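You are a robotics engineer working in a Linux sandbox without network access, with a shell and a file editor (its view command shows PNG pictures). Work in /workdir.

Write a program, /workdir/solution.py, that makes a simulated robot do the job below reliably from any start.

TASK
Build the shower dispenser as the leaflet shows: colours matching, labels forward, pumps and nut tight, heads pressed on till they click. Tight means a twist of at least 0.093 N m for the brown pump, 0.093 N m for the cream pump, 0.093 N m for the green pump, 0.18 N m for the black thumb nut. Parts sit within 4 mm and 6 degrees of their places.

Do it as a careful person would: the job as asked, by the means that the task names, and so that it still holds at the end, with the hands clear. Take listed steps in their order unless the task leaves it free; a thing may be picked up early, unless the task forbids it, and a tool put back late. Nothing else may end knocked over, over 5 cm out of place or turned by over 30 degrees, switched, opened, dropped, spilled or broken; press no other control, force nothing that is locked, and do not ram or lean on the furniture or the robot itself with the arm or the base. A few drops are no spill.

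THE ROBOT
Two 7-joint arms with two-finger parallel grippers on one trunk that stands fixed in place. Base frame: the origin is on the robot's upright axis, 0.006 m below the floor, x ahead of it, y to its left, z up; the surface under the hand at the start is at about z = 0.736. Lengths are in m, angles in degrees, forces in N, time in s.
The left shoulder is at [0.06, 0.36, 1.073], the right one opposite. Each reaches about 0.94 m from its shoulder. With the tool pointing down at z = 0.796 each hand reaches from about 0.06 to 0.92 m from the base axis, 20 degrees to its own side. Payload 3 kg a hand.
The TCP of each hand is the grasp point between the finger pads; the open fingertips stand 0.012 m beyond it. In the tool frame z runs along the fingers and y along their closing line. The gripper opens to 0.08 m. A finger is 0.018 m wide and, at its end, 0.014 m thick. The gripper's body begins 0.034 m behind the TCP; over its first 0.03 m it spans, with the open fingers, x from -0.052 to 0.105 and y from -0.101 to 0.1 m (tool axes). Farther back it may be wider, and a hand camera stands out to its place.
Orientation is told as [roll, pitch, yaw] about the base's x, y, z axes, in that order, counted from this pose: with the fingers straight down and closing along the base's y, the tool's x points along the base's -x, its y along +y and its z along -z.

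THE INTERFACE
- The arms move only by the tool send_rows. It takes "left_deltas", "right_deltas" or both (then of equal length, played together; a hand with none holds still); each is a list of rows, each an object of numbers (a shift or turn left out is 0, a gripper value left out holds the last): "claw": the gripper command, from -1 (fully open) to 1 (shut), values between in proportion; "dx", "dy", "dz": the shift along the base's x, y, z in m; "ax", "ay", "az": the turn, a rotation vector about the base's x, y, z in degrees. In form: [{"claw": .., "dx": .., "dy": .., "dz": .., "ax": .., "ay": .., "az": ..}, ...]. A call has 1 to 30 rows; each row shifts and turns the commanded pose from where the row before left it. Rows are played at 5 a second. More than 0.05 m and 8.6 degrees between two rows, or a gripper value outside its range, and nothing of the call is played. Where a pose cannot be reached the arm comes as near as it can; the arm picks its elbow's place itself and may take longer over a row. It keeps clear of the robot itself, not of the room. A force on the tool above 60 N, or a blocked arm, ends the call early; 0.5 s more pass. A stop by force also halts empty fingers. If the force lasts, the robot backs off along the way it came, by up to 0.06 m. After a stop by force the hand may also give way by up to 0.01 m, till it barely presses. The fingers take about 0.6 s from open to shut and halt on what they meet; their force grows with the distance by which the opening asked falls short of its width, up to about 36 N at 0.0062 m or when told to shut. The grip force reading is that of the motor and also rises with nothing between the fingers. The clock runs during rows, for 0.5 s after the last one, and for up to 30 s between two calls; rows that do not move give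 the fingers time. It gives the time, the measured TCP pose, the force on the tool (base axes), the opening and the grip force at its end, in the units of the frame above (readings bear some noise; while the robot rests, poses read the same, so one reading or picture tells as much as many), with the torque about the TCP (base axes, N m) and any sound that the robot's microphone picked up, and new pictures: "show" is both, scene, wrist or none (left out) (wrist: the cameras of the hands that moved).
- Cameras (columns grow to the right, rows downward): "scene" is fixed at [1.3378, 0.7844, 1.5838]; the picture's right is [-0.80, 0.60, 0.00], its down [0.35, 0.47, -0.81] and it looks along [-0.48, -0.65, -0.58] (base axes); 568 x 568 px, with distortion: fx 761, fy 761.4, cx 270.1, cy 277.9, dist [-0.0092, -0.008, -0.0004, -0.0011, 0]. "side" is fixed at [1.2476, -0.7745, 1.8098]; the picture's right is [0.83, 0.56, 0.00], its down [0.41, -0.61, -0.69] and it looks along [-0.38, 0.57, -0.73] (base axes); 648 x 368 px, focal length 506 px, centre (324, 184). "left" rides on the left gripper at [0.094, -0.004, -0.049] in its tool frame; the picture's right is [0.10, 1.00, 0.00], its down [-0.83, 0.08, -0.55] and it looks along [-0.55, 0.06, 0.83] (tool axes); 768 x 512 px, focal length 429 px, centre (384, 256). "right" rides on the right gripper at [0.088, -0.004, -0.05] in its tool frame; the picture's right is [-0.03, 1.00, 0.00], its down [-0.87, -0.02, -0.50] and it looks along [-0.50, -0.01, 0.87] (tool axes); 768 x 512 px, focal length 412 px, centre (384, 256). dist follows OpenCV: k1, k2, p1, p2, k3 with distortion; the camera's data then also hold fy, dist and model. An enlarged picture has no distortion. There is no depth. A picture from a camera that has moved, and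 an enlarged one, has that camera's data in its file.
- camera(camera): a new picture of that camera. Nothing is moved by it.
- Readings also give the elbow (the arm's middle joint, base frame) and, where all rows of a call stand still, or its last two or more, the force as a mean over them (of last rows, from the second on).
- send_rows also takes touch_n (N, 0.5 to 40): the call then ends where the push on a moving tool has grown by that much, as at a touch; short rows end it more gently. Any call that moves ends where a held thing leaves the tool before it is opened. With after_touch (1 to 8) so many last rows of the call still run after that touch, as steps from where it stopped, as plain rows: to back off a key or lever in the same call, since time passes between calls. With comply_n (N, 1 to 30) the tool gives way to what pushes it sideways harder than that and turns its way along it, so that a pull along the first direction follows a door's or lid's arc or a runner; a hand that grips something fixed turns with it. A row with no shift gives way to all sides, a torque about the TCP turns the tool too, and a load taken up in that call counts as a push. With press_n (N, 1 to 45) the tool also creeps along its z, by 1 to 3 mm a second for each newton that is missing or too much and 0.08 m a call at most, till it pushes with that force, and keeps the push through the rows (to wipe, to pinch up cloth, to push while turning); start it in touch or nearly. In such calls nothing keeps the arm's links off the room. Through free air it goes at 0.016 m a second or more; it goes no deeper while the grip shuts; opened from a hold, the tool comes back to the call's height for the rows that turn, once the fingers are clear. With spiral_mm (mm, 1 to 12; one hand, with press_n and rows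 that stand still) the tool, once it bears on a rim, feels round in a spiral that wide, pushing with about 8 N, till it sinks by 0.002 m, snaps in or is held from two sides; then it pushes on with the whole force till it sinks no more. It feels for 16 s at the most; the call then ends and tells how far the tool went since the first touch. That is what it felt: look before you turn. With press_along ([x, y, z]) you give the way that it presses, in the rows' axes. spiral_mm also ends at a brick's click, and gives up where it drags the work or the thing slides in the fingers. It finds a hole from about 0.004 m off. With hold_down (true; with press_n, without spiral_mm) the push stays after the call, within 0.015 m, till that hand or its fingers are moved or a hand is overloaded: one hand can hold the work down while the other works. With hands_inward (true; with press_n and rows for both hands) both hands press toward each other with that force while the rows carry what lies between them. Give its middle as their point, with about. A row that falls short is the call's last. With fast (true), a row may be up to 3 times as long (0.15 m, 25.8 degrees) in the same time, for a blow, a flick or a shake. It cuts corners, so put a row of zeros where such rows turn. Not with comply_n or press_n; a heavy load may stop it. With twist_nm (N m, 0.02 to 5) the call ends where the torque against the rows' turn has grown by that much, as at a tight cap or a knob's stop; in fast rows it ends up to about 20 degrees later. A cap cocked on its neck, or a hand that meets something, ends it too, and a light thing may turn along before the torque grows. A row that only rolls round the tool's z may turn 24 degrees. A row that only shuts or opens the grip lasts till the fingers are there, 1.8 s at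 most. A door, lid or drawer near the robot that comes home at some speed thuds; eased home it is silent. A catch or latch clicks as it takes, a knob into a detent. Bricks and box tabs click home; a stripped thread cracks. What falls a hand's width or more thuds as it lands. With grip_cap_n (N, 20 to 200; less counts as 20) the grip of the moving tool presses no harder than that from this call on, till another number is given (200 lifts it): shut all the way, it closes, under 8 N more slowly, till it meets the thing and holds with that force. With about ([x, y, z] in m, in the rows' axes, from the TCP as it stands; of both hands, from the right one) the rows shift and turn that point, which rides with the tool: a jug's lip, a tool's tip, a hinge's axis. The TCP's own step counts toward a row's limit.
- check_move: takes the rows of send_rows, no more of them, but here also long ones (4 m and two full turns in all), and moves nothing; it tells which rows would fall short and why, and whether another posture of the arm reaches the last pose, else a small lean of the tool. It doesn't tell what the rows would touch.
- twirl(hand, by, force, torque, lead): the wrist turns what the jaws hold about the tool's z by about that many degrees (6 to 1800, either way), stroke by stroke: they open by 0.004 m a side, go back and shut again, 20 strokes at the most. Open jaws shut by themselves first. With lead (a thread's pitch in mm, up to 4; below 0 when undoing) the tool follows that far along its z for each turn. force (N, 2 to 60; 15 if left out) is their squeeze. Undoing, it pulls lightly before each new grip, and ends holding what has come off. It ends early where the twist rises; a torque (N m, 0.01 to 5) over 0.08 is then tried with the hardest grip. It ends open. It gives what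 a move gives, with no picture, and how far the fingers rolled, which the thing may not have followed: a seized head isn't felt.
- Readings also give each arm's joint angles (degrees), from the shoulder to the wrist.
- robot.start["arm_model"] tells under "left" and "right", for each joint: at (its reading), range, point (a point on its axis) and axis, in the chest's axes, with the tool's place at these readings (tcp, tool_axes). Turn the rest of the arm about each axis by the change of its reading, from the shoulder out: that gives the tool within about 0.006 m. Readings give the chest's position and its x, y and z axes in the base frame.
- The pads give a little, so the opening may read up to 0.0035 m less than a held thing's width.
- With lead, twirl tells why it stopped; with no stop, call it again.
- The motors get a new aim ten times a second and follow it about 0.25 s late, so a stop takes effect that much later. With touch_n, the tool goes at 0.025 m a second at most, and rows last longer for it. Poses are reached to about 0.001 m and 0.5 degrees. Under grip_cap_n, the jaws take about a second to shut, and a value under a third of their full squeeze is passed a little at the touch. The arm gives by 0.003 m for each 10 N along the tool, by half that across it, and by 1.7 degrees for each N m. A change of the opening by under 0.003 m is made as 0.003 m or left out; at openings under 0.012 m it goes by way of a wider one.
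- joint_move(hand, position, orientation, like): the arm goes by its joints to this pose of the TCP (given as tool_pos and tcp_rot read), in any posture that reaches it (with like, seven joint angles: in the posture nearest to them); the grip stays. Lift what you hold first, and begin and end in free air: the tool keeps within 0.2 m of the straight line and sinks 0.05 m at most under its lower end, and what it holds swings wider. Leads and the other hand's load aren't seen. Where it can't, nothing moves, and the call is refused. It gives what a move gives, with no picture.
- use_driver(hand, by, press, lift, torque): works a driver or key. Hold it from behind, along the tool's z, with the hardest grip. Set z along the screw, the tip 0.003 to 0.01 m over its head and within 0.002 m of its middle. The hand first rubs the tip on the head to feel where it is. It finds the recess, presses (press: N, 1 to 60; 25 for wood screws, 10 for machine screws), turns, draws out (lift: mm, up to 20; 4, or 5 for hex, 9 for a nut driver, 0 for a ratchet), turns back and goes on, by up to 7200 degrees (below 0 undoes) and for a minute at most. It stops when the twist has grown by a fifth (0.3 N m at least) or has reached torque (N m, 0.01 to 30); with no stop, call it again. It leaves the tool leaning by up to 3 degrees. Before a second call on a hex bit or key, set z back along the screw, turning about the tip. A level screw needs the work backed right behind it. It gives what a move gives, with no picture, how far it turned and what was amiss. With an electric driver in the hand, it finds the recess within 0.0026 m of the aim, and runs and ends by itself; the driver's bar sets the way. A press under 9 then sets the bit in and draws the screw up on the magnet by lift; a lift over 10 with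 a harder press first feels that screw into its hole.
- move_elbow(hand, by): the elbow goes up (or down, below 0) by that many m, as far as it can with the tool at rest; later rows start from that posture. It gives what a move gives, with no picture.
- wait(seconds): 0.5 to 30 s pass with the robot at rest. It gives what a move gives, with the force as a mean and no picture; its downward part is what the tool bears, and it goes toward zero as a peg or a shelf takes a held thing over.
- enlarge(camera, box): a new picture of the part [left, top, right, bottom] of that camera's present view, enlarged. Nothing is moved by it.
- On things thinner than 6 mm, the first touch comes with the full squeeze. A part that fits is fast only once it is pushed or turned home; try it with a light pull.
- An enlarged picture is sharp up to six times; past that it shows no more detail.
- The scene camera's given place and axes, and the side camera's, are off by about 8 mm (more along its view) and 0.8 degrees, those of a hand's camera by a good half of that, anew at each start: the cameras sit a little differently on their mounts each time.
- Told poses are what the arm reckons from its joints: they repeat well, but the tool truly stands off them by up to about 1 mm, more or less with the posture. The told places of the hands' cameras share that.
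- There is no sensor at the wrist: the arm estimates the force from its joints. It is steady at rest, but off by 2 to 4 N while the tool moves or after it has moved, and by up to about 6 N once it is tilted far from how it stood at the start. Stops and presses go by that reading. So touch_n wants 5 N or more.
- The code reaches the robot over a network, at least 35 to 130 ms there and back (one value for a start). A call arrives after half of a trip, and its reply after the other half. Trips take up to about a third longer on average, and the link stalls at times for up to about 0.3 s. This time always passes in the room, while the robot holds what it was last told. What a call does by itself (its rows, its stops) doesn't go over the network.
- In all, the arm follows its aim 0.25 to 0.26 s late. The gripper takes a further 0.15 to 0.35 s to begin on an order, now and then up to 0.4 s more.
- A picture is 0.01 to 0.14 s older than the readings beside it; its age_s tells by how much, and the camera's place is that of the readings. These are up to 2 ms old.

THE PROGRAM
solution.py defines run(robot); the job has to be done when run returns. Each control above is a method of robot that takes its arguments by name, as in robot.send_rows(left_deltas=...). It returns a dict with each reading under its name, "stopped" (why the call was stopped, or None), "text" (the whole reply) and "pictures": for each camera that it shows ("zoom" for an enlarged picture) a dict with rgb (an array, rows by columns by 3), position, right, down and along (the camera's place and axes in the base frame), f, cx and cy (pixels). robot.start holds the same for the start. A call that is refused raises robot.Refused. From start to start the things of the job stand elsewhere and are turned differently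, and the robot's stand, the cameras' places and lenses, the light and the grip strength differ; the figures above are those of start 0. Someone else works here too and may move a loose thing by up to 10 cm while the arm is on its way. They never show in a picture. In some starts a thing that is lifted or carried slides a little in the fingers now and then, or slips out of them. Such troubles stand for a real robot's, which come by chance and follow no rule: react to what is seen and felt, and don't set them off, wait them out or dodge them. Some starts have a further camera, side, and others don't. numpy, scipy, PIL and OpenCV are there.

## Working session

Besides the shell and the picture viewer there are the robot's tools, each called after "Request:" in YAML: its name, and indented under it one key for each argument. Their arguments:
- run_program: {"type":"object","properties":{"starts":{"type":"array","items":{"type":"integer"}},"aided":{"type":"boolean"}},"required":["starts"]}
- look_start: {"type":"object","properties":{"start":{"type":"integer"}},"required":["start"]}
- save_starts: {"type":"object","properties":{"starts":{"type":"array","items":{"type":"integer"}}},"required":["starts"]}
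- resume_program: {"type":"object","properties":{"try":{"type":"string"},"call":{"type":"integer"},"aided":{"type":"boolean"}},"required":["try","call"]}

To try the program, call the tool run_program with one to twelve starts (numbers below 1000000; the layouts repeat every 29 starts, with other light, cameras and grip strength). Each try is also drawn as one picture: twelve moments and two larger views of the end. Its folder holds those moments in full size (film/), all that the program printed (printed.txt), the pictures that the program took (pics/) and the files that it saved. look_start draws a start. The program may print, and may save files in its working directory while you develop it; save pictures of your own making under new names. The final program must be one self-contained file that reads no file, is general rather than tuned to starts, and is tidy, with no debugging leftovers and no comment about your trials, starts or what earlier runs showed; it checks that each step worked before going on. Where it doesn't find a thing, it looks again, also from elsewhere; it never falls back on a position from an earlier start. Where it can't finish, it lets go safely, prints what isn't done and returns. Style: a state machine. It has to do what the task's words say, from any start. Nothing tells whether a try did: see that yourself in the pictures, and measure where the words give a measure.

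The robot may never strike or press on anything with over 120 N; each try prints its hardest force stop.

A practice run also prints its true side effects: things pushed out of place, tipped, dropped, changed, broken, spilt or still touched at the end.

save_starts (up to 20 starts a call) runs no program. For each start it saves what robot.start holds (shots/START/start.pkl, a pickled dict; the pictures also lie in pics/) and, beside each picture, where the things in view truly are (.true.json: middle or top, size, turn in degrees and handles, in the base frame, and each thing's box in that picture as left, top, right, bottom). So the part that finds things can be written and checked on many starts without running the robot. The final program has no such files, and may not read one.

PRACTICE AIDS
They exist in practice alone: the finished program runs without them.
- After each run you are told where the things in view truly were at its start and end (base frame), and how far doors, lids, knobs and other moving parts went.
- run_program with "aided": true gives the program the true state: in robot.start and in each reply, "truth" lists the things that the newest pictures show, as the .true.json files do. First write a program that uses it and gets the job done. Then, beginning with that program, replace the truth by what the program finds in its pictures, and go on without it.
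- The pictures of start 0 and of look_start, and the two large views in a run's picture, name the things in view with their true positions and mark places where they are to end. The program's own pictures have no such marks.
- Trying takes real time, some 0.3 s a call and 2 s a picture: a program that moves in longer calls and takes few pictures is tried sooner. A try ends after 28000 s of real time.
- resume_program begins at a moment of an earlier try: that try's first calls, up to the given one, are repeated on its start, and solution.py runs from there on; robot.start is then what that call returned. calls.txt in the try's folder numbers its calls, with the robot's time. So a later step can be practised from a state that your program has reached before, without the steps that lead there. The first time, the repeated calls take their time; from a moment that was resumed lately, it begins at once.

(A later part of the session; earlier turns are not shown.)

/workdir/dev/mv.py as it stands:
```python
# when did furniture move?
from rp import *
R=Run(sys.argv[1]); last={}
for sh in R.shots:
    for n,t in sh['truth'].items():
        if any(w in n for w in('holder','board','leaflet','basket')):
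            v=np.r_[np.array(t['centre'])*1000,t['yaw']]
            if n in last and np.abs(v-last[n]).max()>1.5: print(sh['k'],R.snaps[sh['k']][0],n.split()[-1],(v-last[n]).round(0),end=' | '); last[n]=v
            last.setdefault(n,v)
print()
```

```bash
cd /workdir/dev; for s in 5 6 12 13 18 19; do echo "== $s $(OPENBLAS_NUM_THREADS=1 python mv.py 034_start$s | cut -c1-400)"; done; python ../tools/lg.py 034_start5 -v | grep -A7 CONTR | cut -c1-150 | head -9;  python ../tools/lg.py 034_start6 -v | grep -A7 CONTR | cut -c1-150 | head -9; for s in 6 18 19; do echo "== $s"; python ../tools/lg.py 034_start$s -v | grep -B7 Trouble | grep -v 'z 1\.\|JUDGE' | cut -c1-150 | grep -v '{w: [1-9]' ; done
```

```text
== 5 19 ease holder [-23.  -1.   0.  -3.] | 19 ease board [-23.   0.   0.  -3.] | 95 inspect holder [ 2. -1.  0. -2.] | 
== 6 6 ease holder [-20.   6.   0.   3.] | 6 ease board [-20.   8.   0.   3.] | 171 inspect holder [-2.  0.  0.  1.] | 
== 12 
== 13 54 inspect leaflet [-2.  0.  0.  0.] | 61 aim leaflet [-37.   3.   0.   2.] | 61 aim leaflet [-33.  -6.   1.  -2.] | 61 aim leaflet [ 4. -1. -1.  0.] | 64 screw leaflet [-7.  0.  0.  0.] | 
== 18 
== 19 
18 CONTR che None right [-40. -5. -0.] cpu 12
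19 #74 r  {w: 8.0} z 0.8720 F [3.5, 0.0, 0.6] w 7.6 g 0.0  |
19 #77 r [0.0, 0.0, -40.0] {touch_n: 7} z 0.8155 F [1.7, -0.2, 1.6] w 7.6 g 0.1  |
19 #78 r [-39.6, -5.4, -0.0] {touch_n: 25} z 0.8171 F [7.6, -2.4, -1.2] w 7.4 g 0.0  |
19 #79 r [7.9, 1.1, 0.0] {touch_n: 15} z 0.8157 F [0.8, 1.6, 1.5] w 7.6 g 0.0  |
19 #80 r [0.0, 0.0, 40.0] {touch_n: 15} z 0.8555 F [1.9, 1.5, -1.5] w 7.6 g 0.1  |
19 EASE che cpu 13
21 INSPE che tilt 0.0/0 err [ 0.5 -0.7 0.5] yaw -0.8
5 CONTR bnu None left [-39. 10. 0.] cpu 35
6 #34 l  {w: 8.0} z 1.1928 F [-0.9, -1.4, -0.3] w 8.1 g 0.0  |
6 #39 l [0.0, 0.0, -40.0] {touch_n: 7} z 0.8079 F [-4.4, -0.2, -0.3] w 8.1 g 0.0  |
6 #40 l [-38.7, 10.3, 0.0] {touch_n: 25} z 0.8088 F [5.4, -4.3, -1.4] w 8.1 g 0.4  |
6 #41 l [7.7, -2.1, -0.0] {touch_n: 15} z 0.8076 F [-1.7, -1.3, -0.9] w 8.1 g 0.2  |
6 #42 l [2.6, -0.8, 41.2] {touch_n: 15} z 0.8495 F [-1.6, -0.2, -0.1] w 8.1 g 0.1  |
6 EASE bnu cpu 16
8 INSPE bnu tilt 0.0/0 err [ 0.2 0.3 -0.6] yaw 160.6
== 6
87 INSPE cpu tilt 86.9/87 err [-0.2 -1.1 -0.8] yaw -170.4
89 PLAN cpu spot right lean 90 w 30.9 cost 3.4 [-3. 18. 8.]
90 APPRO cpu tilt 86.9/87 err [-0.3 -0.3 -0.8] yaw -169.4 cpu 0
91 #292 r [-5.5, 8.2, -49.2] {touch_n: 7} z 0.7683 F [-2.0, -0.4, 2.5] w 43.7 g 0.0  |
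91 #293 r  {w: 0.0} z 0.7702 F [-0.8, -1.5, 4.2] w 16.9 g 68.2  |
91 Trouble: the fingers did not get the cream pump
== 18
91 INSPE bpu tilt 86.8/87 err [0.2 0.2 0.5] yaw 177.8
93 PLAN bpu spot left lean 90 w 30.9 cost 5.6 [ 9. 16. 8.]
94 APPRO bpu tilt 86.8/87 err [0.2 0.2 0.5] yaw 177.9 cpu 0
95 #315 l [20.4, -14.6, -43.2] {touch_n: 7} z 0.7547 F [-1.5, -1.6, -0.6] w 43.7 g 0.1  |
95 #316 l  {w: 0.0} z 0.7542 F [-0.5, 0.7, -3.1] w 0.0 g 25.7  |
95 Trouble: the fingers did not get the brown pump
--
148 INSPE bnu tilt 0.8/0 err [0.4 0.2 0.4] yaw -69.0 misfit 0.2 1.3 0.8
151 INSPE bhe tilt 0.0/0 err [ 0.1 -0.3 -0.1] yaw -0.2
153 PLAN bhe seat left lean 10 w 25.7 cost 1.6 [ 0. -1. 14.]
154 APPRO bhe tilt 0.0/0 err [ 0.2 -0.2 -0.1] yaw -0.3 cpu 0
155 #533 l [-21.6, 31.4, -32.4] {touch_n: 7} z 0.7475 F [1.8, -0.6, -0.6] w 36.6 g 0.1 STOP row 11: touch |
155 Trouble: the fingers did not get the brown head
156 #534 l [20.0, -29.0, 29.9] {touch_n: 20} z 0.7783 F [-0.2, -2.0, 0.5] w 36.6 g 0.0  |
158 INSPE bhe tilt 0.0/0 err [ 0.1 -0.1 -0.1] yaw -0.1
161 PLAN bhe seat left lean 10 w 25.7 cost 2.8 [ 0. -1. 14.]
162 APPRO bhe tilt 0.0/0 err [-0.2 0. -0.1] yaw -0.3 cpu 0
163 #542 l [-22.0, 31.3, -32.4] {touch_n: 7} z 0.7483 F [0.7, 1.0, -0.5] w 36.6 g 0.0 STOP row 11: touch |
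163 Trouble: the fingers did not get the brown head
--
202 INSPE ghe tilt 0.4/0 err [-0.3 0.4 0.4] yaw -0.4 misfit 0.6 0.8 0.4
205 INSPE bhe tilt 0.0/0 err [ 0.1 -0.5 -0.1] yaw -0.3
208 PLAN bhe seat left lean 10 w 25.7 cost 4.0 [ 0. -1. 14.]
209 APPRO bhe tilt 0.0/0 err [ 0.1 -0.1 -0.1] yaw -0.3 cpu 0
210 #655 l [-21.6, 31.7, -32.4] {touch_n: 7} z 0.7487 F [2.3, -0.9, 0.2] w 37.5 g 0.1 STOP row 11: touch |
210 Trouble: the fingers did not get the brown head
211 #656 l [19.4, -28.3, 29.0] {touch_n: 20} z 0.7780 F [-1.6, -1.1, -1.3] w 37.5 g 0.0  |
213 INSPE bhe tilt 0.0/0 err [-0.2 -0.3 -0.1] yaw -0.2
216 PLAN bhe seat left lean 10 w 25.7 cost 5.2 [ 0. -1. 14.]
217 APPRO bhe tilt 0.0/0 err [ 0. -0.2 -0.1] yaw -0.3 cpu 0
218 #664 l [-21.5, 31.4, -32.4] {touch_n: 7} z 0.7492 F [-0.1, 1.7, -0.5] w 37.5 g 0.1 STOP row 10: touch |
218 Trouble: the fingers did not get the brown head
219 #665 l [18.7, -27.3, 28.2] {touch_n: 20} z 0.7774 F [-1.2, 0.9, 0.1] w 37.5 g 0.1  |
221 INSPE bhe tilt 0.0/0 err [ 0.1 -0. -0.1] yaw -0.2
224 PLAN bhe seat left lean 10 w 25.7 cost 6.4 [ 0. -1. 14.]
225 APPRO bhe tilt 0.0/0 err [ 0.2 -0.1 -0.1] yaw -0.3 cpu 0
226 #673 l [-21.7, 31.2, -32.4] {touch_n: 7} z 0.7480 F [0.8, 0.5, -3.5] w 37.5 g 0.0 STOP row 10: touch |
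226 Trouble: the fingers did not get the brown head
== 19
105 INSPE bpu tilt 90.1/90 err [0.4 0.2 0.3] yaw -89.5
107 PLAN bpu spot right lean 90 w 29.5 cost 4.0 [-3. 19. 8.]
108 APPRO bpu tilt 90.1/90 err [0.1 0.1 0.3] yaw -89.7 cpu 0
109 #331 r [-7.4, 4.8, -49.2] {touch_n: 7} z 0.7606 F [1.3, -2.0, 0.6] w 42.0 g 0.0  |
109 #332 r  {w: 0.0} z 0.7619 F [1.5, -0.9, 3.1] w 16.1 g 58.8  |
109 Trouble: the fingers did not get the brown pump
--
115 PLAN bpu spot right lean 90 w 24.9 cost 4.4 [ 0. 20. 8.]
116 APPRO bpu tilt 86.8/87 err [-1.1 -0.6 -0.4] yaw -169.7 cpu 0
117 #344 r [-0.9, 2.9, -49.9] {touch_n: 7} z 0.7611 F [-0.5, -0.8, 0.9] w 37.1 g 0.1  |
117 #345 r  {w: 0.0} z 0.7613 F [-0.3, -1.4, 2.3] w 16.3 g 59.6  |
117 Trouble: the fingers did not get the brown pump
```

```bash
cd /workdir; ls; wc -l src/*; cat src/g_job.py
```

```text
LIMIT
cache
dev
pics
runs
shots
solution.py
src
src_old
start0
tools
v
      0 src/__pycache__
    277 src/a_geometry.py
    123 src/b_models.py
    408 src/c_vision.py
    376 src/d_scene.py
    453 src/e_arm.py
    569 src/f_plan.py
    513 src/g_job.py
   2719 total
from f_plan import *
# ---------------------------------------------------------------- looking

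class Eyes:
    """Takes the hands' cameras to where they see what is wanted."""

    def __init__(self, scene, hands):
        self.scene, self.hands = scene, hands

    def survey(self, board):
        """Views of the board from above, by both hands."""
        views = []
        board = board if board[1, 0] > 0 else board @ turn(Z, 180)
        for hand, side in zip(self.hands, (1, -1)):
            for x, y in ((0.36, 0.17), (0.12, 0.17), (0.12, -0.15), (0.36, -0.15)):
                offsets = box((0, 0.07 * side, 0.14 * side), (0, 0.06, 0.12), [0])
                tools, costs = hand.aims(apply(board, offsets + [x * side, y, 0.42]), apply(board, 0.9 * x * side * X))
                costs = costs + 8 * norm(offsets)[:, None] + 0.5 * np.abs(tools[..., :3, 0] @ board[:3, 0])
                choice = hand.choose(tools.reshape(-1, 4, 4), costs.ravel())
                if choice:
                    hand.travel(*choice[1:])
                    views.append(hand.picture())
            hand.park()
        return views

    def look_at(self, points, subject=None, count=2, nearest=0.22, facing=None):
        """Views of the points from directions well apart; if normals are given, of a face with one of them."""
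        target, others, views = points.mean(0), self.scene.bodies([subject]), []
        bearing, slant, _ = box(ALL_ROUND[::3] + 30 * self.scene.random.random(), (8, 22, 36, 50, 62), [0]).T
        directions = (turn(Z, bearing) @ turn(Y, slant))[:, :3, 2]
        hidden = [np.any([body.hides(points, target + 0.3 * way, MM) for body in others], axis=0).mean()
                  for way in directions]
        costs, distances = 5 * np.array(hidden) + ((slant - 30) / 45) ** 2, nearest + np.array([0, 0.08, 0.18])
        if facing is not None:
            costs[angle(directions[:, None], facing).min(1) > 60] = np.inf
        for _ in range(count):
            choices = []
            for hand in self.hands:
                tools, leans = hand.aims((target + np.multiply.outer(distances, directions)).reshape(-1, 3), target)
                total = 0.5 * leans + np.add.outer(4 * distances, costs).reshape(-1, 1) + 0.4 * hand.parked
                choice = hand.choose(tools.reshape(-1, 4, 4), total.ravel())
                choices += [(*choice, hand)] if choice else []
            if choices:
                _, posture, tool, hand = min(choices, key=lambda choice: choice[0])
                hand.travel(posture, tool)
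                views.append(hand.picture())
                costs += 3 * np.exp(-(angle(directions, views[-1].eye - target) / 40) ** 2)
        return views

    def look_past(self, hand, target, view, count):
        """Views of a point from different sides, past what the hand holds. view is the one from where it is now."""
        scene, home, views = self.scene, hand.aim, []
        rolls, offsets = np.arange(-120, 121, 30), box(*[np.arange(-2, 3) * 0.05] * 2, (0, 0.03, 0.07))
        tools = (shift(offsets)[:, None] @ about(target, turn(Z, rolls)) @ home).reshape(-1, 4, 4)
        costs = np.add.outer(norm(offsets) / 0.06, np.abs(rolls) / 120).ravel()
        keep = np.all([view.sees(apply(home @ inverse(tools), target - drop * Z), [hand.load], 3 * MM)
                       for drop in (0, 0.01)], axis=0)
        keep = np.flatnonzero(keep)[np.argsort(costs[keep])[:150]]
        postures, able = hand.chain.solve(tools[keep], hand.posture, 25)
        able &= (hand.chain.strain(postures) < 1.2) & (hand.room(postures, scene.obstacles([hand.load])) > 8 * MM)
        tools, costs = tools[keep], np.where(able | (costs[keep] == 0), costs[keep], np.inf)
        eyes = apply(tools @ inverse(home), view.eye)
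        others = scene.bodies([hand.load])
        costs[[any(body.hides(target[None], eye)[0] for body in others) for eye in eyes]] = np.inf
        while len(views) < count and np.isfinite(costs).any():
            k = costs.argmin()
            if costs[k] > 0:
                hand.travel(postures[k], tools[k])
            views.append(hand.picture() if costs[k] > 0 else view)
            costs += 3 * np.cos(np.radians(heading(eyes - target) - heading(eyes[k] - target))) ** 2
            costs[k] = np.inf
        return views

    def gauge(self, hand):
        """Finds how a part sits in the fingers, between which it may slide and pivot. Gives the view that showed it."""
        part, view, axes = hand.load, hand.picture(), hand.pose[:3, :3]
        others, before = self.scene.bodies([part]), hand.pose @ hand.hold
        poses = hand.pose @ turn(Y, np.arange(-30, 31, 3)) @ hand.hold
        slips = box(np.arange(-8, 9), [0], np.arange(-4, 9)) * 1.5 * MM @ axes.T
        scores = likeness(part.shape, poses, slips, [view], others, 1.5 * MM)
        slid = (shift(slips[scores.argmax(1)]) @ poses)[np.argsort(-scores.max(1))[:5]]
        sunk, found = shift(box([0], [0], (-3, -5, -7, -9)) * MM)[:, None] @ poses[9:-9], []
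        for part.pose in (*poses[5:-5], *slid, *sunk.reshape(-1, 4, 4)):
            fit(part, [view], (3, 2, 1), others, PINCHED, axes)
            doubt = 0.1 * np.tanh(apart(part.pose, before, 6 * MM, 7))
            found.append((agreement(part, [view], others, 0.7 * MM) - doubt, part.pose))
        score, part.pose = max(found, key=lambda item: item[0])
        if score > 0.2:
            fit(part, [view], (1, 0.7), others, PINCHED + [0, 0, 0, 0, 0.015, 0], axes)
            hand.sighted(view.eye)
        part.pose = hand.pose @ hand.hold
        return view


# ---------------------------------------------------------------- the job

MOST_TRIES = 14
# A part has gone into its place once it is less than so many millimetres above its goal.
ENTERED = {"bottle": 18.0, "pump": 2.0, "plate": 3.5, "nut": 10.0, "head": 5.5}
# The pitch (mm) of each thread, the twist (N m) it is given, well over what counts as tight, and where it is gripped.
THREADS = {"pump": (3.0, 0.17, 19.0), "nut": (1.0, 0.3, 14.5)}
HOVER = np.array([0.05 * Z])
# Offsets (tool x, y) at which a part is tried when it does not go in at once.
PECKS = np.vstack([0 * X] + [ring(radius, 0, sides=sides)[np.argsort(np.arange(sides) % (sides // 2), kind="stable")]
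                             for radius, sides in ((1.3, 6), (2.5, 12))]) * MM


class Job:
    """The state machine. Each state is a method that does one thing, checks it and gives the next state."""

    def __init__(self, robot):
        self.robot, self.scene = robot, Scene()
        self.hands = [Hand(robot, name, self.scene) for name in HANDS]
        self.hands[0].other, self.hands[1].other = self.hands[::-1]
        self.eyes = Eyes(self.scene, self.hands)
        self.part = self.move = self.fresh = None
        self.to_shift, self.setbacks, self.surveys = [], [], 0

    def run(self, state):
        while state:
            try:
                state = state()
            except (Trouble, self.robot.Refused) as trouble:
                print(f"Trouble: {trouble}")
                state = self.recover if state != self.finish else self.report

    @property
    def due(self):
        """The parts of the leaflet's first step that is not complete."""
        pending = [part for part in self.scene.parts.values() if not part.done]
        return [part for part in pending if STEPS.index(part.kind) == min(STEPS.index(p.kind) for p in pending)]

    # -- finding out what to do

    def survey(self):
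        """Finds the board, the holder, what stands round them and the parts."""
        scene, pictures = self.scene, dict(self.robot.start["pictures"])
        self.surveys += 1
        for hand in self.hands:
            hand.slide(shift(Z * max(1.15 - hand.pose[2, 3], 0)) @ hand.pose, 0.04, claw=-0.25)
        for hand in self.hands:
            hand.park()
        for name in pictures if self.surveys > 1 else ():
            pictures[name] = self.robot.camera(camera=name)["pictures"][name]
        board = find_board([View(picture) for picture in pictures.values()])
        views = [] if board is None else self.eyes.survey(board @ turn(Z, 8 * (self.surveys - 1)))
        found = views and find_fixture(board, views)
        if not found:
            raise Trouble("the holder and its board were not found")
        scene.furnish(*found)
        views = [scene.balance(view) for view in views]
        scene.leaflet, scene.basket = find_leaflet(scene.table, views), find_basket(scene.table, views)
        for part in scene.parts.values():
            scene.find(part, views)
        scene.read_order(views)
        for part in scene.loose():
            if part.kind == "bottle":
                scene.read_label(part, views)
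        self.to_shift = [part for part in scene.loose() if boxed_in(scene, self.hands, part)]
        return self.choose

    def choose(self):
        """Picks the part to deal with next: one that is missing, one that must be shifted, or one that is due."""
        def rank(part):
            return Planner(self.scene, self.hands, part).pick_cost + part.tries // 3 * 4 - 4 * (part is self.part)

        if self.scene.fixture is None:
            return self.survey if self.surveys < 3 else self.finish
        due = [part for part in self.due if part.tries < MOST_TRIES]
        if not due:
            return self.finish
        missing = [part for part in self.scene.parts.values() if part.pose is None and (part in due or not part.sought)]
        self.to_shift = [part for part in self.to_shift if part in self.scene.loose() and part.tries < MOST_TRIES // 2]
        if missing or self.to_shift or len(due) == 1:
            self.part = (missing + self.to_shift + due)[0]
        else:
            self.part = min(due, key=rank)
        self.part.tries += 1
        if missing:
            return self.search
        return self.plan if self.part is self.fresh else self.inspect

    def search(self):
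        """Looks for a missing part, first where it was last and then at whatever has not been seen yet."""
        scene, part, views = self.scene, self.part, []
        cells = apply(scene.table, box(np.arange(-0.48, 0.5, 0.02), np.arange(-0.3, 0.26, 0.02), [0.022]))
        if part.hope is None:
            near = scene.fixture.middle if part.last_seen is None else part.last_seen
            part.hope = 0.05 + np.exp(-(norm((cells - near)[:, :2]) / 0.12) ** 2)
            part.hope *= scene.clearance(cells[:, None]) > 4 * MM
        hope, neighbours = part.hope, norm(cells[:, None] - cells) < 0.07
        for _ in range(8):
            patch = neighbours[(neighbours @ hope).argmax()]
            patch = cells[patch & (hope > 0.3 * hope[patch].max())]
            views = views[-2:] + self.eyes.look_at(patch, nearest=0.3)
            part.sought = not (views and scene.find(part, views))
            if not part.sought:
                return self.inspect
            for view in views[-2:]:
                hope[view.sees(cells, scene.bodies()) & (norm(cells - view.eye) < 0.45)] *= 0.2
            hope[norm(cells - patch.mean(0)) < 0.07] *= 0.3
        part.tries += 3
        raise Trouble(f"the {part.name} was not found")

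    def inspect(self):
        """Looks at the part from close by, and at whatever lies round it."""
        scene, part = self.scene, self.part
        points, before = apply(part.pose, part.shape.skin[::len(part.shape.skin) // 40]), part.centre
        views = self.eyes.look_at(points[scene.clearance(points[:, None], [part]) > -MM], part)
        if not views:
            raise Trouble(f"the {part.name} cannot be looked at")
        scene.review(views, part)
        if not scene.find(part, views) or norm(part.centre - before) > 0.05:
            return self.choose
        for _ in range(3 if part.kind == "bottle" else 0):
            doubtful = scene.read_label(part, views)
            if len(doubtful):
                views += self.eyes.look_at(apply(part.pose, ring(BOTTLE_HALF, LABEL_ROWS[0], sides=4) * scene.unit), part, 1,
                                           facing=doubtful)
        self.fresh, part.hope = part, None
        return self.judge

    def judge(self):
        """Decides from what was seen whether the part is home, needs fastening or has to be taken up."""
        part = self.part
        beside, above, turned = self.scene.misfit(part)
        if part in self.due and part.faced and beside < 4.5 and turned < 20:
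            home = above < 3 and turned < 5
            if home and (part.fastened or part.kind in ("bottle", "plate")):
                part.done = True
            elif part.kind in THREADS and above < 12.5 and turned < 10 and part.tries < MOST_TRIES:
                part.tries += 1
                return self.screw
        if part in self.to_shift and part.handled and not boxed_in(self.scene, self.hands, part):
            self.to_shift.remove(part)
        return self.choose if part.handled else self.plan

    def plan(self):
        """Works out how to bring the part nearer to its seat."""
        part, self.fresh = self.part, None
        planner = Planner(self.scene, self.hands, part)
        part.pose = planner.place
        other = None if planner.picks else hindrance(self.scene, self.hands, part)
        if other and other.tries < MOST_TRIES // 2:
            self.to_shift.insert(0, other)
            return self.choose
        barred = [purpose for purpose in self.setbacks if planner.holder and self.setbacks.count(purpose) > 1]
        self.move = planner.best(barred if part in self.due and part.faced else barred + ["seat"])
        if not planner.holder:
            return self.approach if self.move else self.contrive
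        if not self.move:
            raise Trouble(f"there is no clear way to set the {part.name} down")
        return self.carry

    def contrive(self):
        """Works out how to get at a part that no plain move reaches."""
        coaxer = Coaxer(self.scene, self.hands, self.part)
        self.move = coaxer.to_room()
        if not self.move or self.part.tries > MOST_TRIES // 3:
            found = easing(self.scene, self.hands, self.part)
            if found:
                self.scene.eased.append(found[0])
                self.move = found[1]
                return self.ease
        self.move = self.move or coaxer.graze() or coaxer.nudge()
        if not self.move:
            self.part.tries += 2
            self.to_shift = [part for part in self.to_shift if part is not self.part]
            raise Trouble(f"there is no clear way to move the {self.part.name}")
        return self.approach

    def ease(self):
        """Slides the leaflet or the board a little with the fingertips, and sees where everything is then."""
        scene, move, hand, body = self.scene, self.move, self.move.hand, self.scene.eased[-1]
        hand.jaws(move.opening)
        hand.travel(move.pick_posture, shift(move.way_in[-1]) @ move.entry)
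        if hand.enter(move.entry):
            hand.slide(shift(move.way_out[-1]) @ move.entry, 0.004, touch_n=25)
            short = norm(move.way_out[-1] - difference(move.entry, hand.pose)[:3])
            body.move(max(1 - short / EASING, 0) * difference(body.pose, move.goal), scene.riders(body))
        hand.withdraw(np.vstack([0 * Z, move.way_in]) - 8 * MM * unit(move.way_out[-1]))
        views = self.eyes.survey(scene.fixture.pose @ shift(np.mean(BOARD_Y) * scene.unit * Y))
        scene.track(views)
        scene.leaflet = find_leaflet(scene.table, views) or scene.leaflet
        for part in scene.loose():
            scene.find(part, views)
        return self.choose

    # -- taking a part

    def approach(self):
        """Brings the open fingers near the part and makes sure that it is still there."""
        scene, part, move, hand = self.scene, self.part, self.move, self.move.hand
        if hand.width > move.opening + 3 * MM:
            hand.jaws(move.opening)
        hand.travel(move.pick_posture, shift(move.way_in[-1]) @ part.pose @ move.entry)
        hand.jaws(move.opening)
        view, others = hand.picture(), scene.bodies([part])
        if view.sees(apply(part.pose, part.shape.rough_skin), others).mean() > (0.15 if part.kind == "plate" else 0.4):
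            fit(part, [view], (4, 2.5, 1.5, 1), others, NUDGED)
            gone = scene.credit(part, [view]) < 0.55 * part.clarity and agreement(part, [view], others) < 0.55
            if gone and not scene.dread(hand.pose) > 0.5:
                scene.mishaps.append(hand.pose)
                raise Trouble(f"the {part.name} is not where it was")
        return self.grasp if move.grip else self.shove

    def shove(self):
        """Slides a part that cannot be lifted along the board, between the fingers or ahead of them."""
        part, move, hand = self.part, self.move, self.move.hand
        tool, part.handled = part.pose @ move.entry, True
        self.scene.mishaps.append(tool)
        if not hand.enter(tool):
            raise Trouble(f"the hand met something on its way to the {part.name}")
        if move.purpose == "shove":
            hand.jaws(0)
        raised, end = shift(move.way_out) @ tool
        if hand.slide(raised, touch_n=15):
            hand.slide(end, 0.005, touch_n=8)
        part.pose = shift(difference(end, hand.aim)[:3]) @ move.goal
        if move.purpose == "shove":
            hand.jaws(0.018)
        hand.withdraw(np.vstack([0 * Z, move.way_in]) - 3 * MM * unit(move.way_out[-1]))
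        return self.inspect

    def grasp(self):
        """Closes the fingers on the part and lifts it clear."""
        part, move, hand = self.part, self.move, self.move.hand
        tool, hover, part.handled, part.fastened = part.pose @ move.entry, hand.aim, True, False
        if hand.enter(tool):
            hand.jaws(0)
            may_swivel = part.kind == "head" and move.grip.costs >= 2
            if max(move.grip.widths - (15 if may_swivel else 6) * MM, EMPTY) < hand.width < move.grip.widths + 3 * MM:
                short = (inverse(hand.pose) @ tool)[:3, 3] * [1, 0, 1]
                hand.take(part, move.grip, shift(short) @ inverse(move.grip.poses))
                self.setbacks = []
                if hand.withdraw(move.way_out):
                    return self.gauge
                hand.slide(tool, touch_n=15)
            hand.let_go(move.opening)
        hand.haven = hover
        self.scene.mishaps.append(tool)
        raise Trouble(f"the fingers did not get the {part.name}")

    def gauge(self):
        """Sees how the part sits in the fingers, and plans anew if that is not as meant."""
        hand = self.move.hand
        self.eyes.gauge(hand)
        as_meant = apart(inverse(hand.hold), self.move.grip.poses, 4 * MM, 8) < 1
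        return self.carry if as_meant and not self.setbacks else self.plan

    # -- setting it down

    def carry(self):
        """Takes the part to just above where it is to go."""
        move, hand = self.move, self.move.hand
        hand.travel(move.place_posture, shift(move.way_down[-1]) @ move.goal @ inverse(hand.hold))
        return self.aim

    def aim(self):
        """Looks once more at the part in the fingers, and at the thing that it is to go into or onto."""
        scene, part, move, hand = self.scene, self.part, self.move, self.move.hand
        view, posture = self.eyes.gauge(hand), hand.posture
        if apart(inverse(hand.hold), move.grip.poses, 6 * MM, 12) > 1:
            raise Trouble(f"the {part.name} has slid in the fingers")
        if move.purpose != "seat":
            on_board = inverse(scene.fixture.pose) @ move.goal
            scene.track([view])
            move.goal = scene.fixture.pose @ on_board
            return self.insert if move.purpose == "rack" else self.set_down
        seat, views = scene.seat(part), [view]
        if part.kind != "bottle":
            views = self.eyes.look_past(hand, scene.opening(part), view, 1 if part.kind == "pump" else 2)
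        for other in views:
            other.blinds.append(Body(part.shape, other.tool @ hand.hold))
        move.goal = scene.sight_seat(part, views) @ inverse(seat) @ move.goal
        if any(other is not view for other in views):
            hand.travel(posture, shift(move.way_down[-1]) @ move.goal @ inverse(hand.hold))
            self.eyes.gauge(hand)
        return self.insert

    def set_down(self):
        """Lowers the part onto a free spot."""
        move, hand = self.move, self.move.hand
        tool = move.goal @ inverse(hand.hold)
        hand.slide(shift(move.way_down[-1]) @ tool)
        hand.slide(shift(-MM * Z) @ tool, 0.004, touch_n=6)
        if hand.pose[2, 3] > tool[2, 3] + 7 * MM:
            self.scene.mishaps.append(tool)
            raise Trouble(f"the {self.part.name} met something on its way down")
        return self.release

    def insert(self):
        """Lowers the part into its seat or the rack; where it does not go in, feels round for the opening."""
        scene, part, move, hand = self.scene, self.part, self.move, self.move.hand
        tool = move.goal @ inverse(hand.hold)
        height = move.way_down[-1, 2]
        for offset in apply(turn(Z, heading(np.cross(tool[:3, 1], Z))), PECKS if self.setbacks else PECKS[:7]):
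            hand.slide(shift(offset + height * Z) @ tool)
            hand.slide(shift(offset - 4 * MM * Z) @ tool, 0.003, touch_n=6)
            if hand.pose[2, 3] - tool[2, 3] < ENTERED[part.kind] * scene.unit:
                return self.press if part.kind == "head" else self.release
            hand.slide(shift(3 * MM * Z) @ hand.aim)
            height = hand.aim[2, 3] - tool[2, 3]
        scene.mishaps.append(tool)
        raise Trouble(f"the {part.name} does not go into its place")

    def press(self):
        """Pushes the head that the fingers hold onto its stem."""
        self.part.fastened = self.move.hand.press_down()
        return self.release

    def release(self):
        """Opens the fingers and draws them back."""
        part, move, hand = self.part, self.move, self.move.hand
        hand.let_go(move.grip.widths + 8 * MM)
        if not hand.withdraw(move.way_back):
            raise Trouble(f"the hand was held back on its way from the {part.name}")
        if move.purpose != "seat" or part.fastened:
            return self.inspect
        return {"pump": self.screw, "nut": self.screw, "head": self.push}.get(part.kind, self.inspect)

    # -- fastening it

    def hover(self, point, opening):
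        """Brings a hand upright over a point of the part. Gives the hand, and its pose for where the point is seen."""
        scene, part, choices = self.scene, self.part, []
        tools = shift(point) @ turn(Z, ALL_ROUND) @ pose(TOOL_DOWN)
        for hand in self.hands:
            postures, costs = hand.reach_along(tools, [HOVER], scene.obstacles([part]))
            costs += np.abs(postures[:, 6] - (hand.chain.low + hand.chain.high)[6] / 2) + 0.4 * hand.parked
            choices.append((costs.min(), hand, postures[costs.argmin()], tools[costs.argmin()]))
        cost, hand, posture, tool = min(choices, key=lambda choice: choice[0])
        if cost == np.inf:
            raise Trouble(f"no hand reaches the {part.name} from above")
        hand.travel(posture, shift(HOVER[0]) @ tool)
        hand.jaws(opening)
        before = part.centre
        fit(part, [hand.picture()], (4, 2.5, 1.5, 1), scene.bodies([part]), SHIFTED)
        return hand, shift(part.centre - before) @ tool

    def push(self):
        """Pushes a head that has not clicked yet with the shut fingertips."""
        hand, tool = self.hover(self.part.pose[:3, 3] + (HEAD * self.scene.unit + 0.016) * Z, 0)
        hand.clicked = False
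        self.part.fastened = hand.enter(tool) and hand.press_down()
        hand.withdraw(HOVER)
        return self.inspect

    def screw(self):
        """Runs a pump or the nut down its thread from above, and twists it tight."""
        scene, part = self.scene, self.part
        lead, torque, height = THREADS[part.kind]
        opening, above = np.ptp(part.shape.solids[0][:, 0]) + 0.012, max(scene.misfit(part)[1], 0) * scene.unit
        hand, tool = self.hover(part.pose[:3, 3] + height * scene.unit * Z, opening)
        if not hand.enter(tool):
            raise Trouble(f"the fingers met something on their way to the {part.name}")
        left, part.fastened = 360 * (above + 2 * MM) / (lead * MM) + 180, False
        while left > 30 and not part.fastened:
            left -= max(hand.twirl(min(left, 1800), lead), 90)
            if "twist" in hand.stopped:
                hand.slide(pose(tool[:3, :3], hand.aim[:3, 3]))
                part.fastened = hand.wring(torque, opening)
            elif hand.stopped:
                break
        part.pose = shift(part.pose[:3, 3] - np.clip(tool[2, 3] - hand.pose[2, 3], 0, above) * Z)
        hand.jaws(opening)
        hand.withdraw(HOVER)
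        return self.inspect

    # -- when things go wrong, and the end

    def recover(self):
        """Takes the hands back to free air after a step has failed."""
        self.fresh = None
        for hand in self.hands:
            haven, hand.haven = hand.haven, None
            if haven is not None and apart(hand.pose, haven, 3 * MM, 3) > 1:
                hand.slide(haven, touch_n=20)
        if any(hand.load for hand in self.hands):
            self.setbacks.append(self.move and self.move.purpose)
            return self.gauge if self.move and len(self.setbacks) < 7 else self.put_down
        return self.choose

    def put_down(self):
        """Lowers what the hand holds till it rests, and lets go."""
        hand = next(hand for hand in self.hands if hand.load)
        hand.haven = hand.aim
        try:
            hand.slide(shift(-Z * self.scene.lift(hand.load)) @ hand.aim, 0.004, touch_n=6)
        finally:
            hand.let_go(hand.width + 0.01)
        return self.recover

    def finish(self):
        """Takes both hands clear of the work."""
        for hand in self.hands:
            hand.park()
        return self.report

    def report(self):
        """Tells what is left undone."""
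        pending = [part.name for part in self.scene.parts.values() if not part.done]
        if not self.scene.parts:
            print("Nothing is done: the holder was not found.")
        elif pending:
            print("Not done:", ", ".join(pending))
        else:
            print("The dispenser is built.")


def run(robot):
    job = Job(robot)
    job.run(job.survey)wc: src/__pycache__: Is a directory
```

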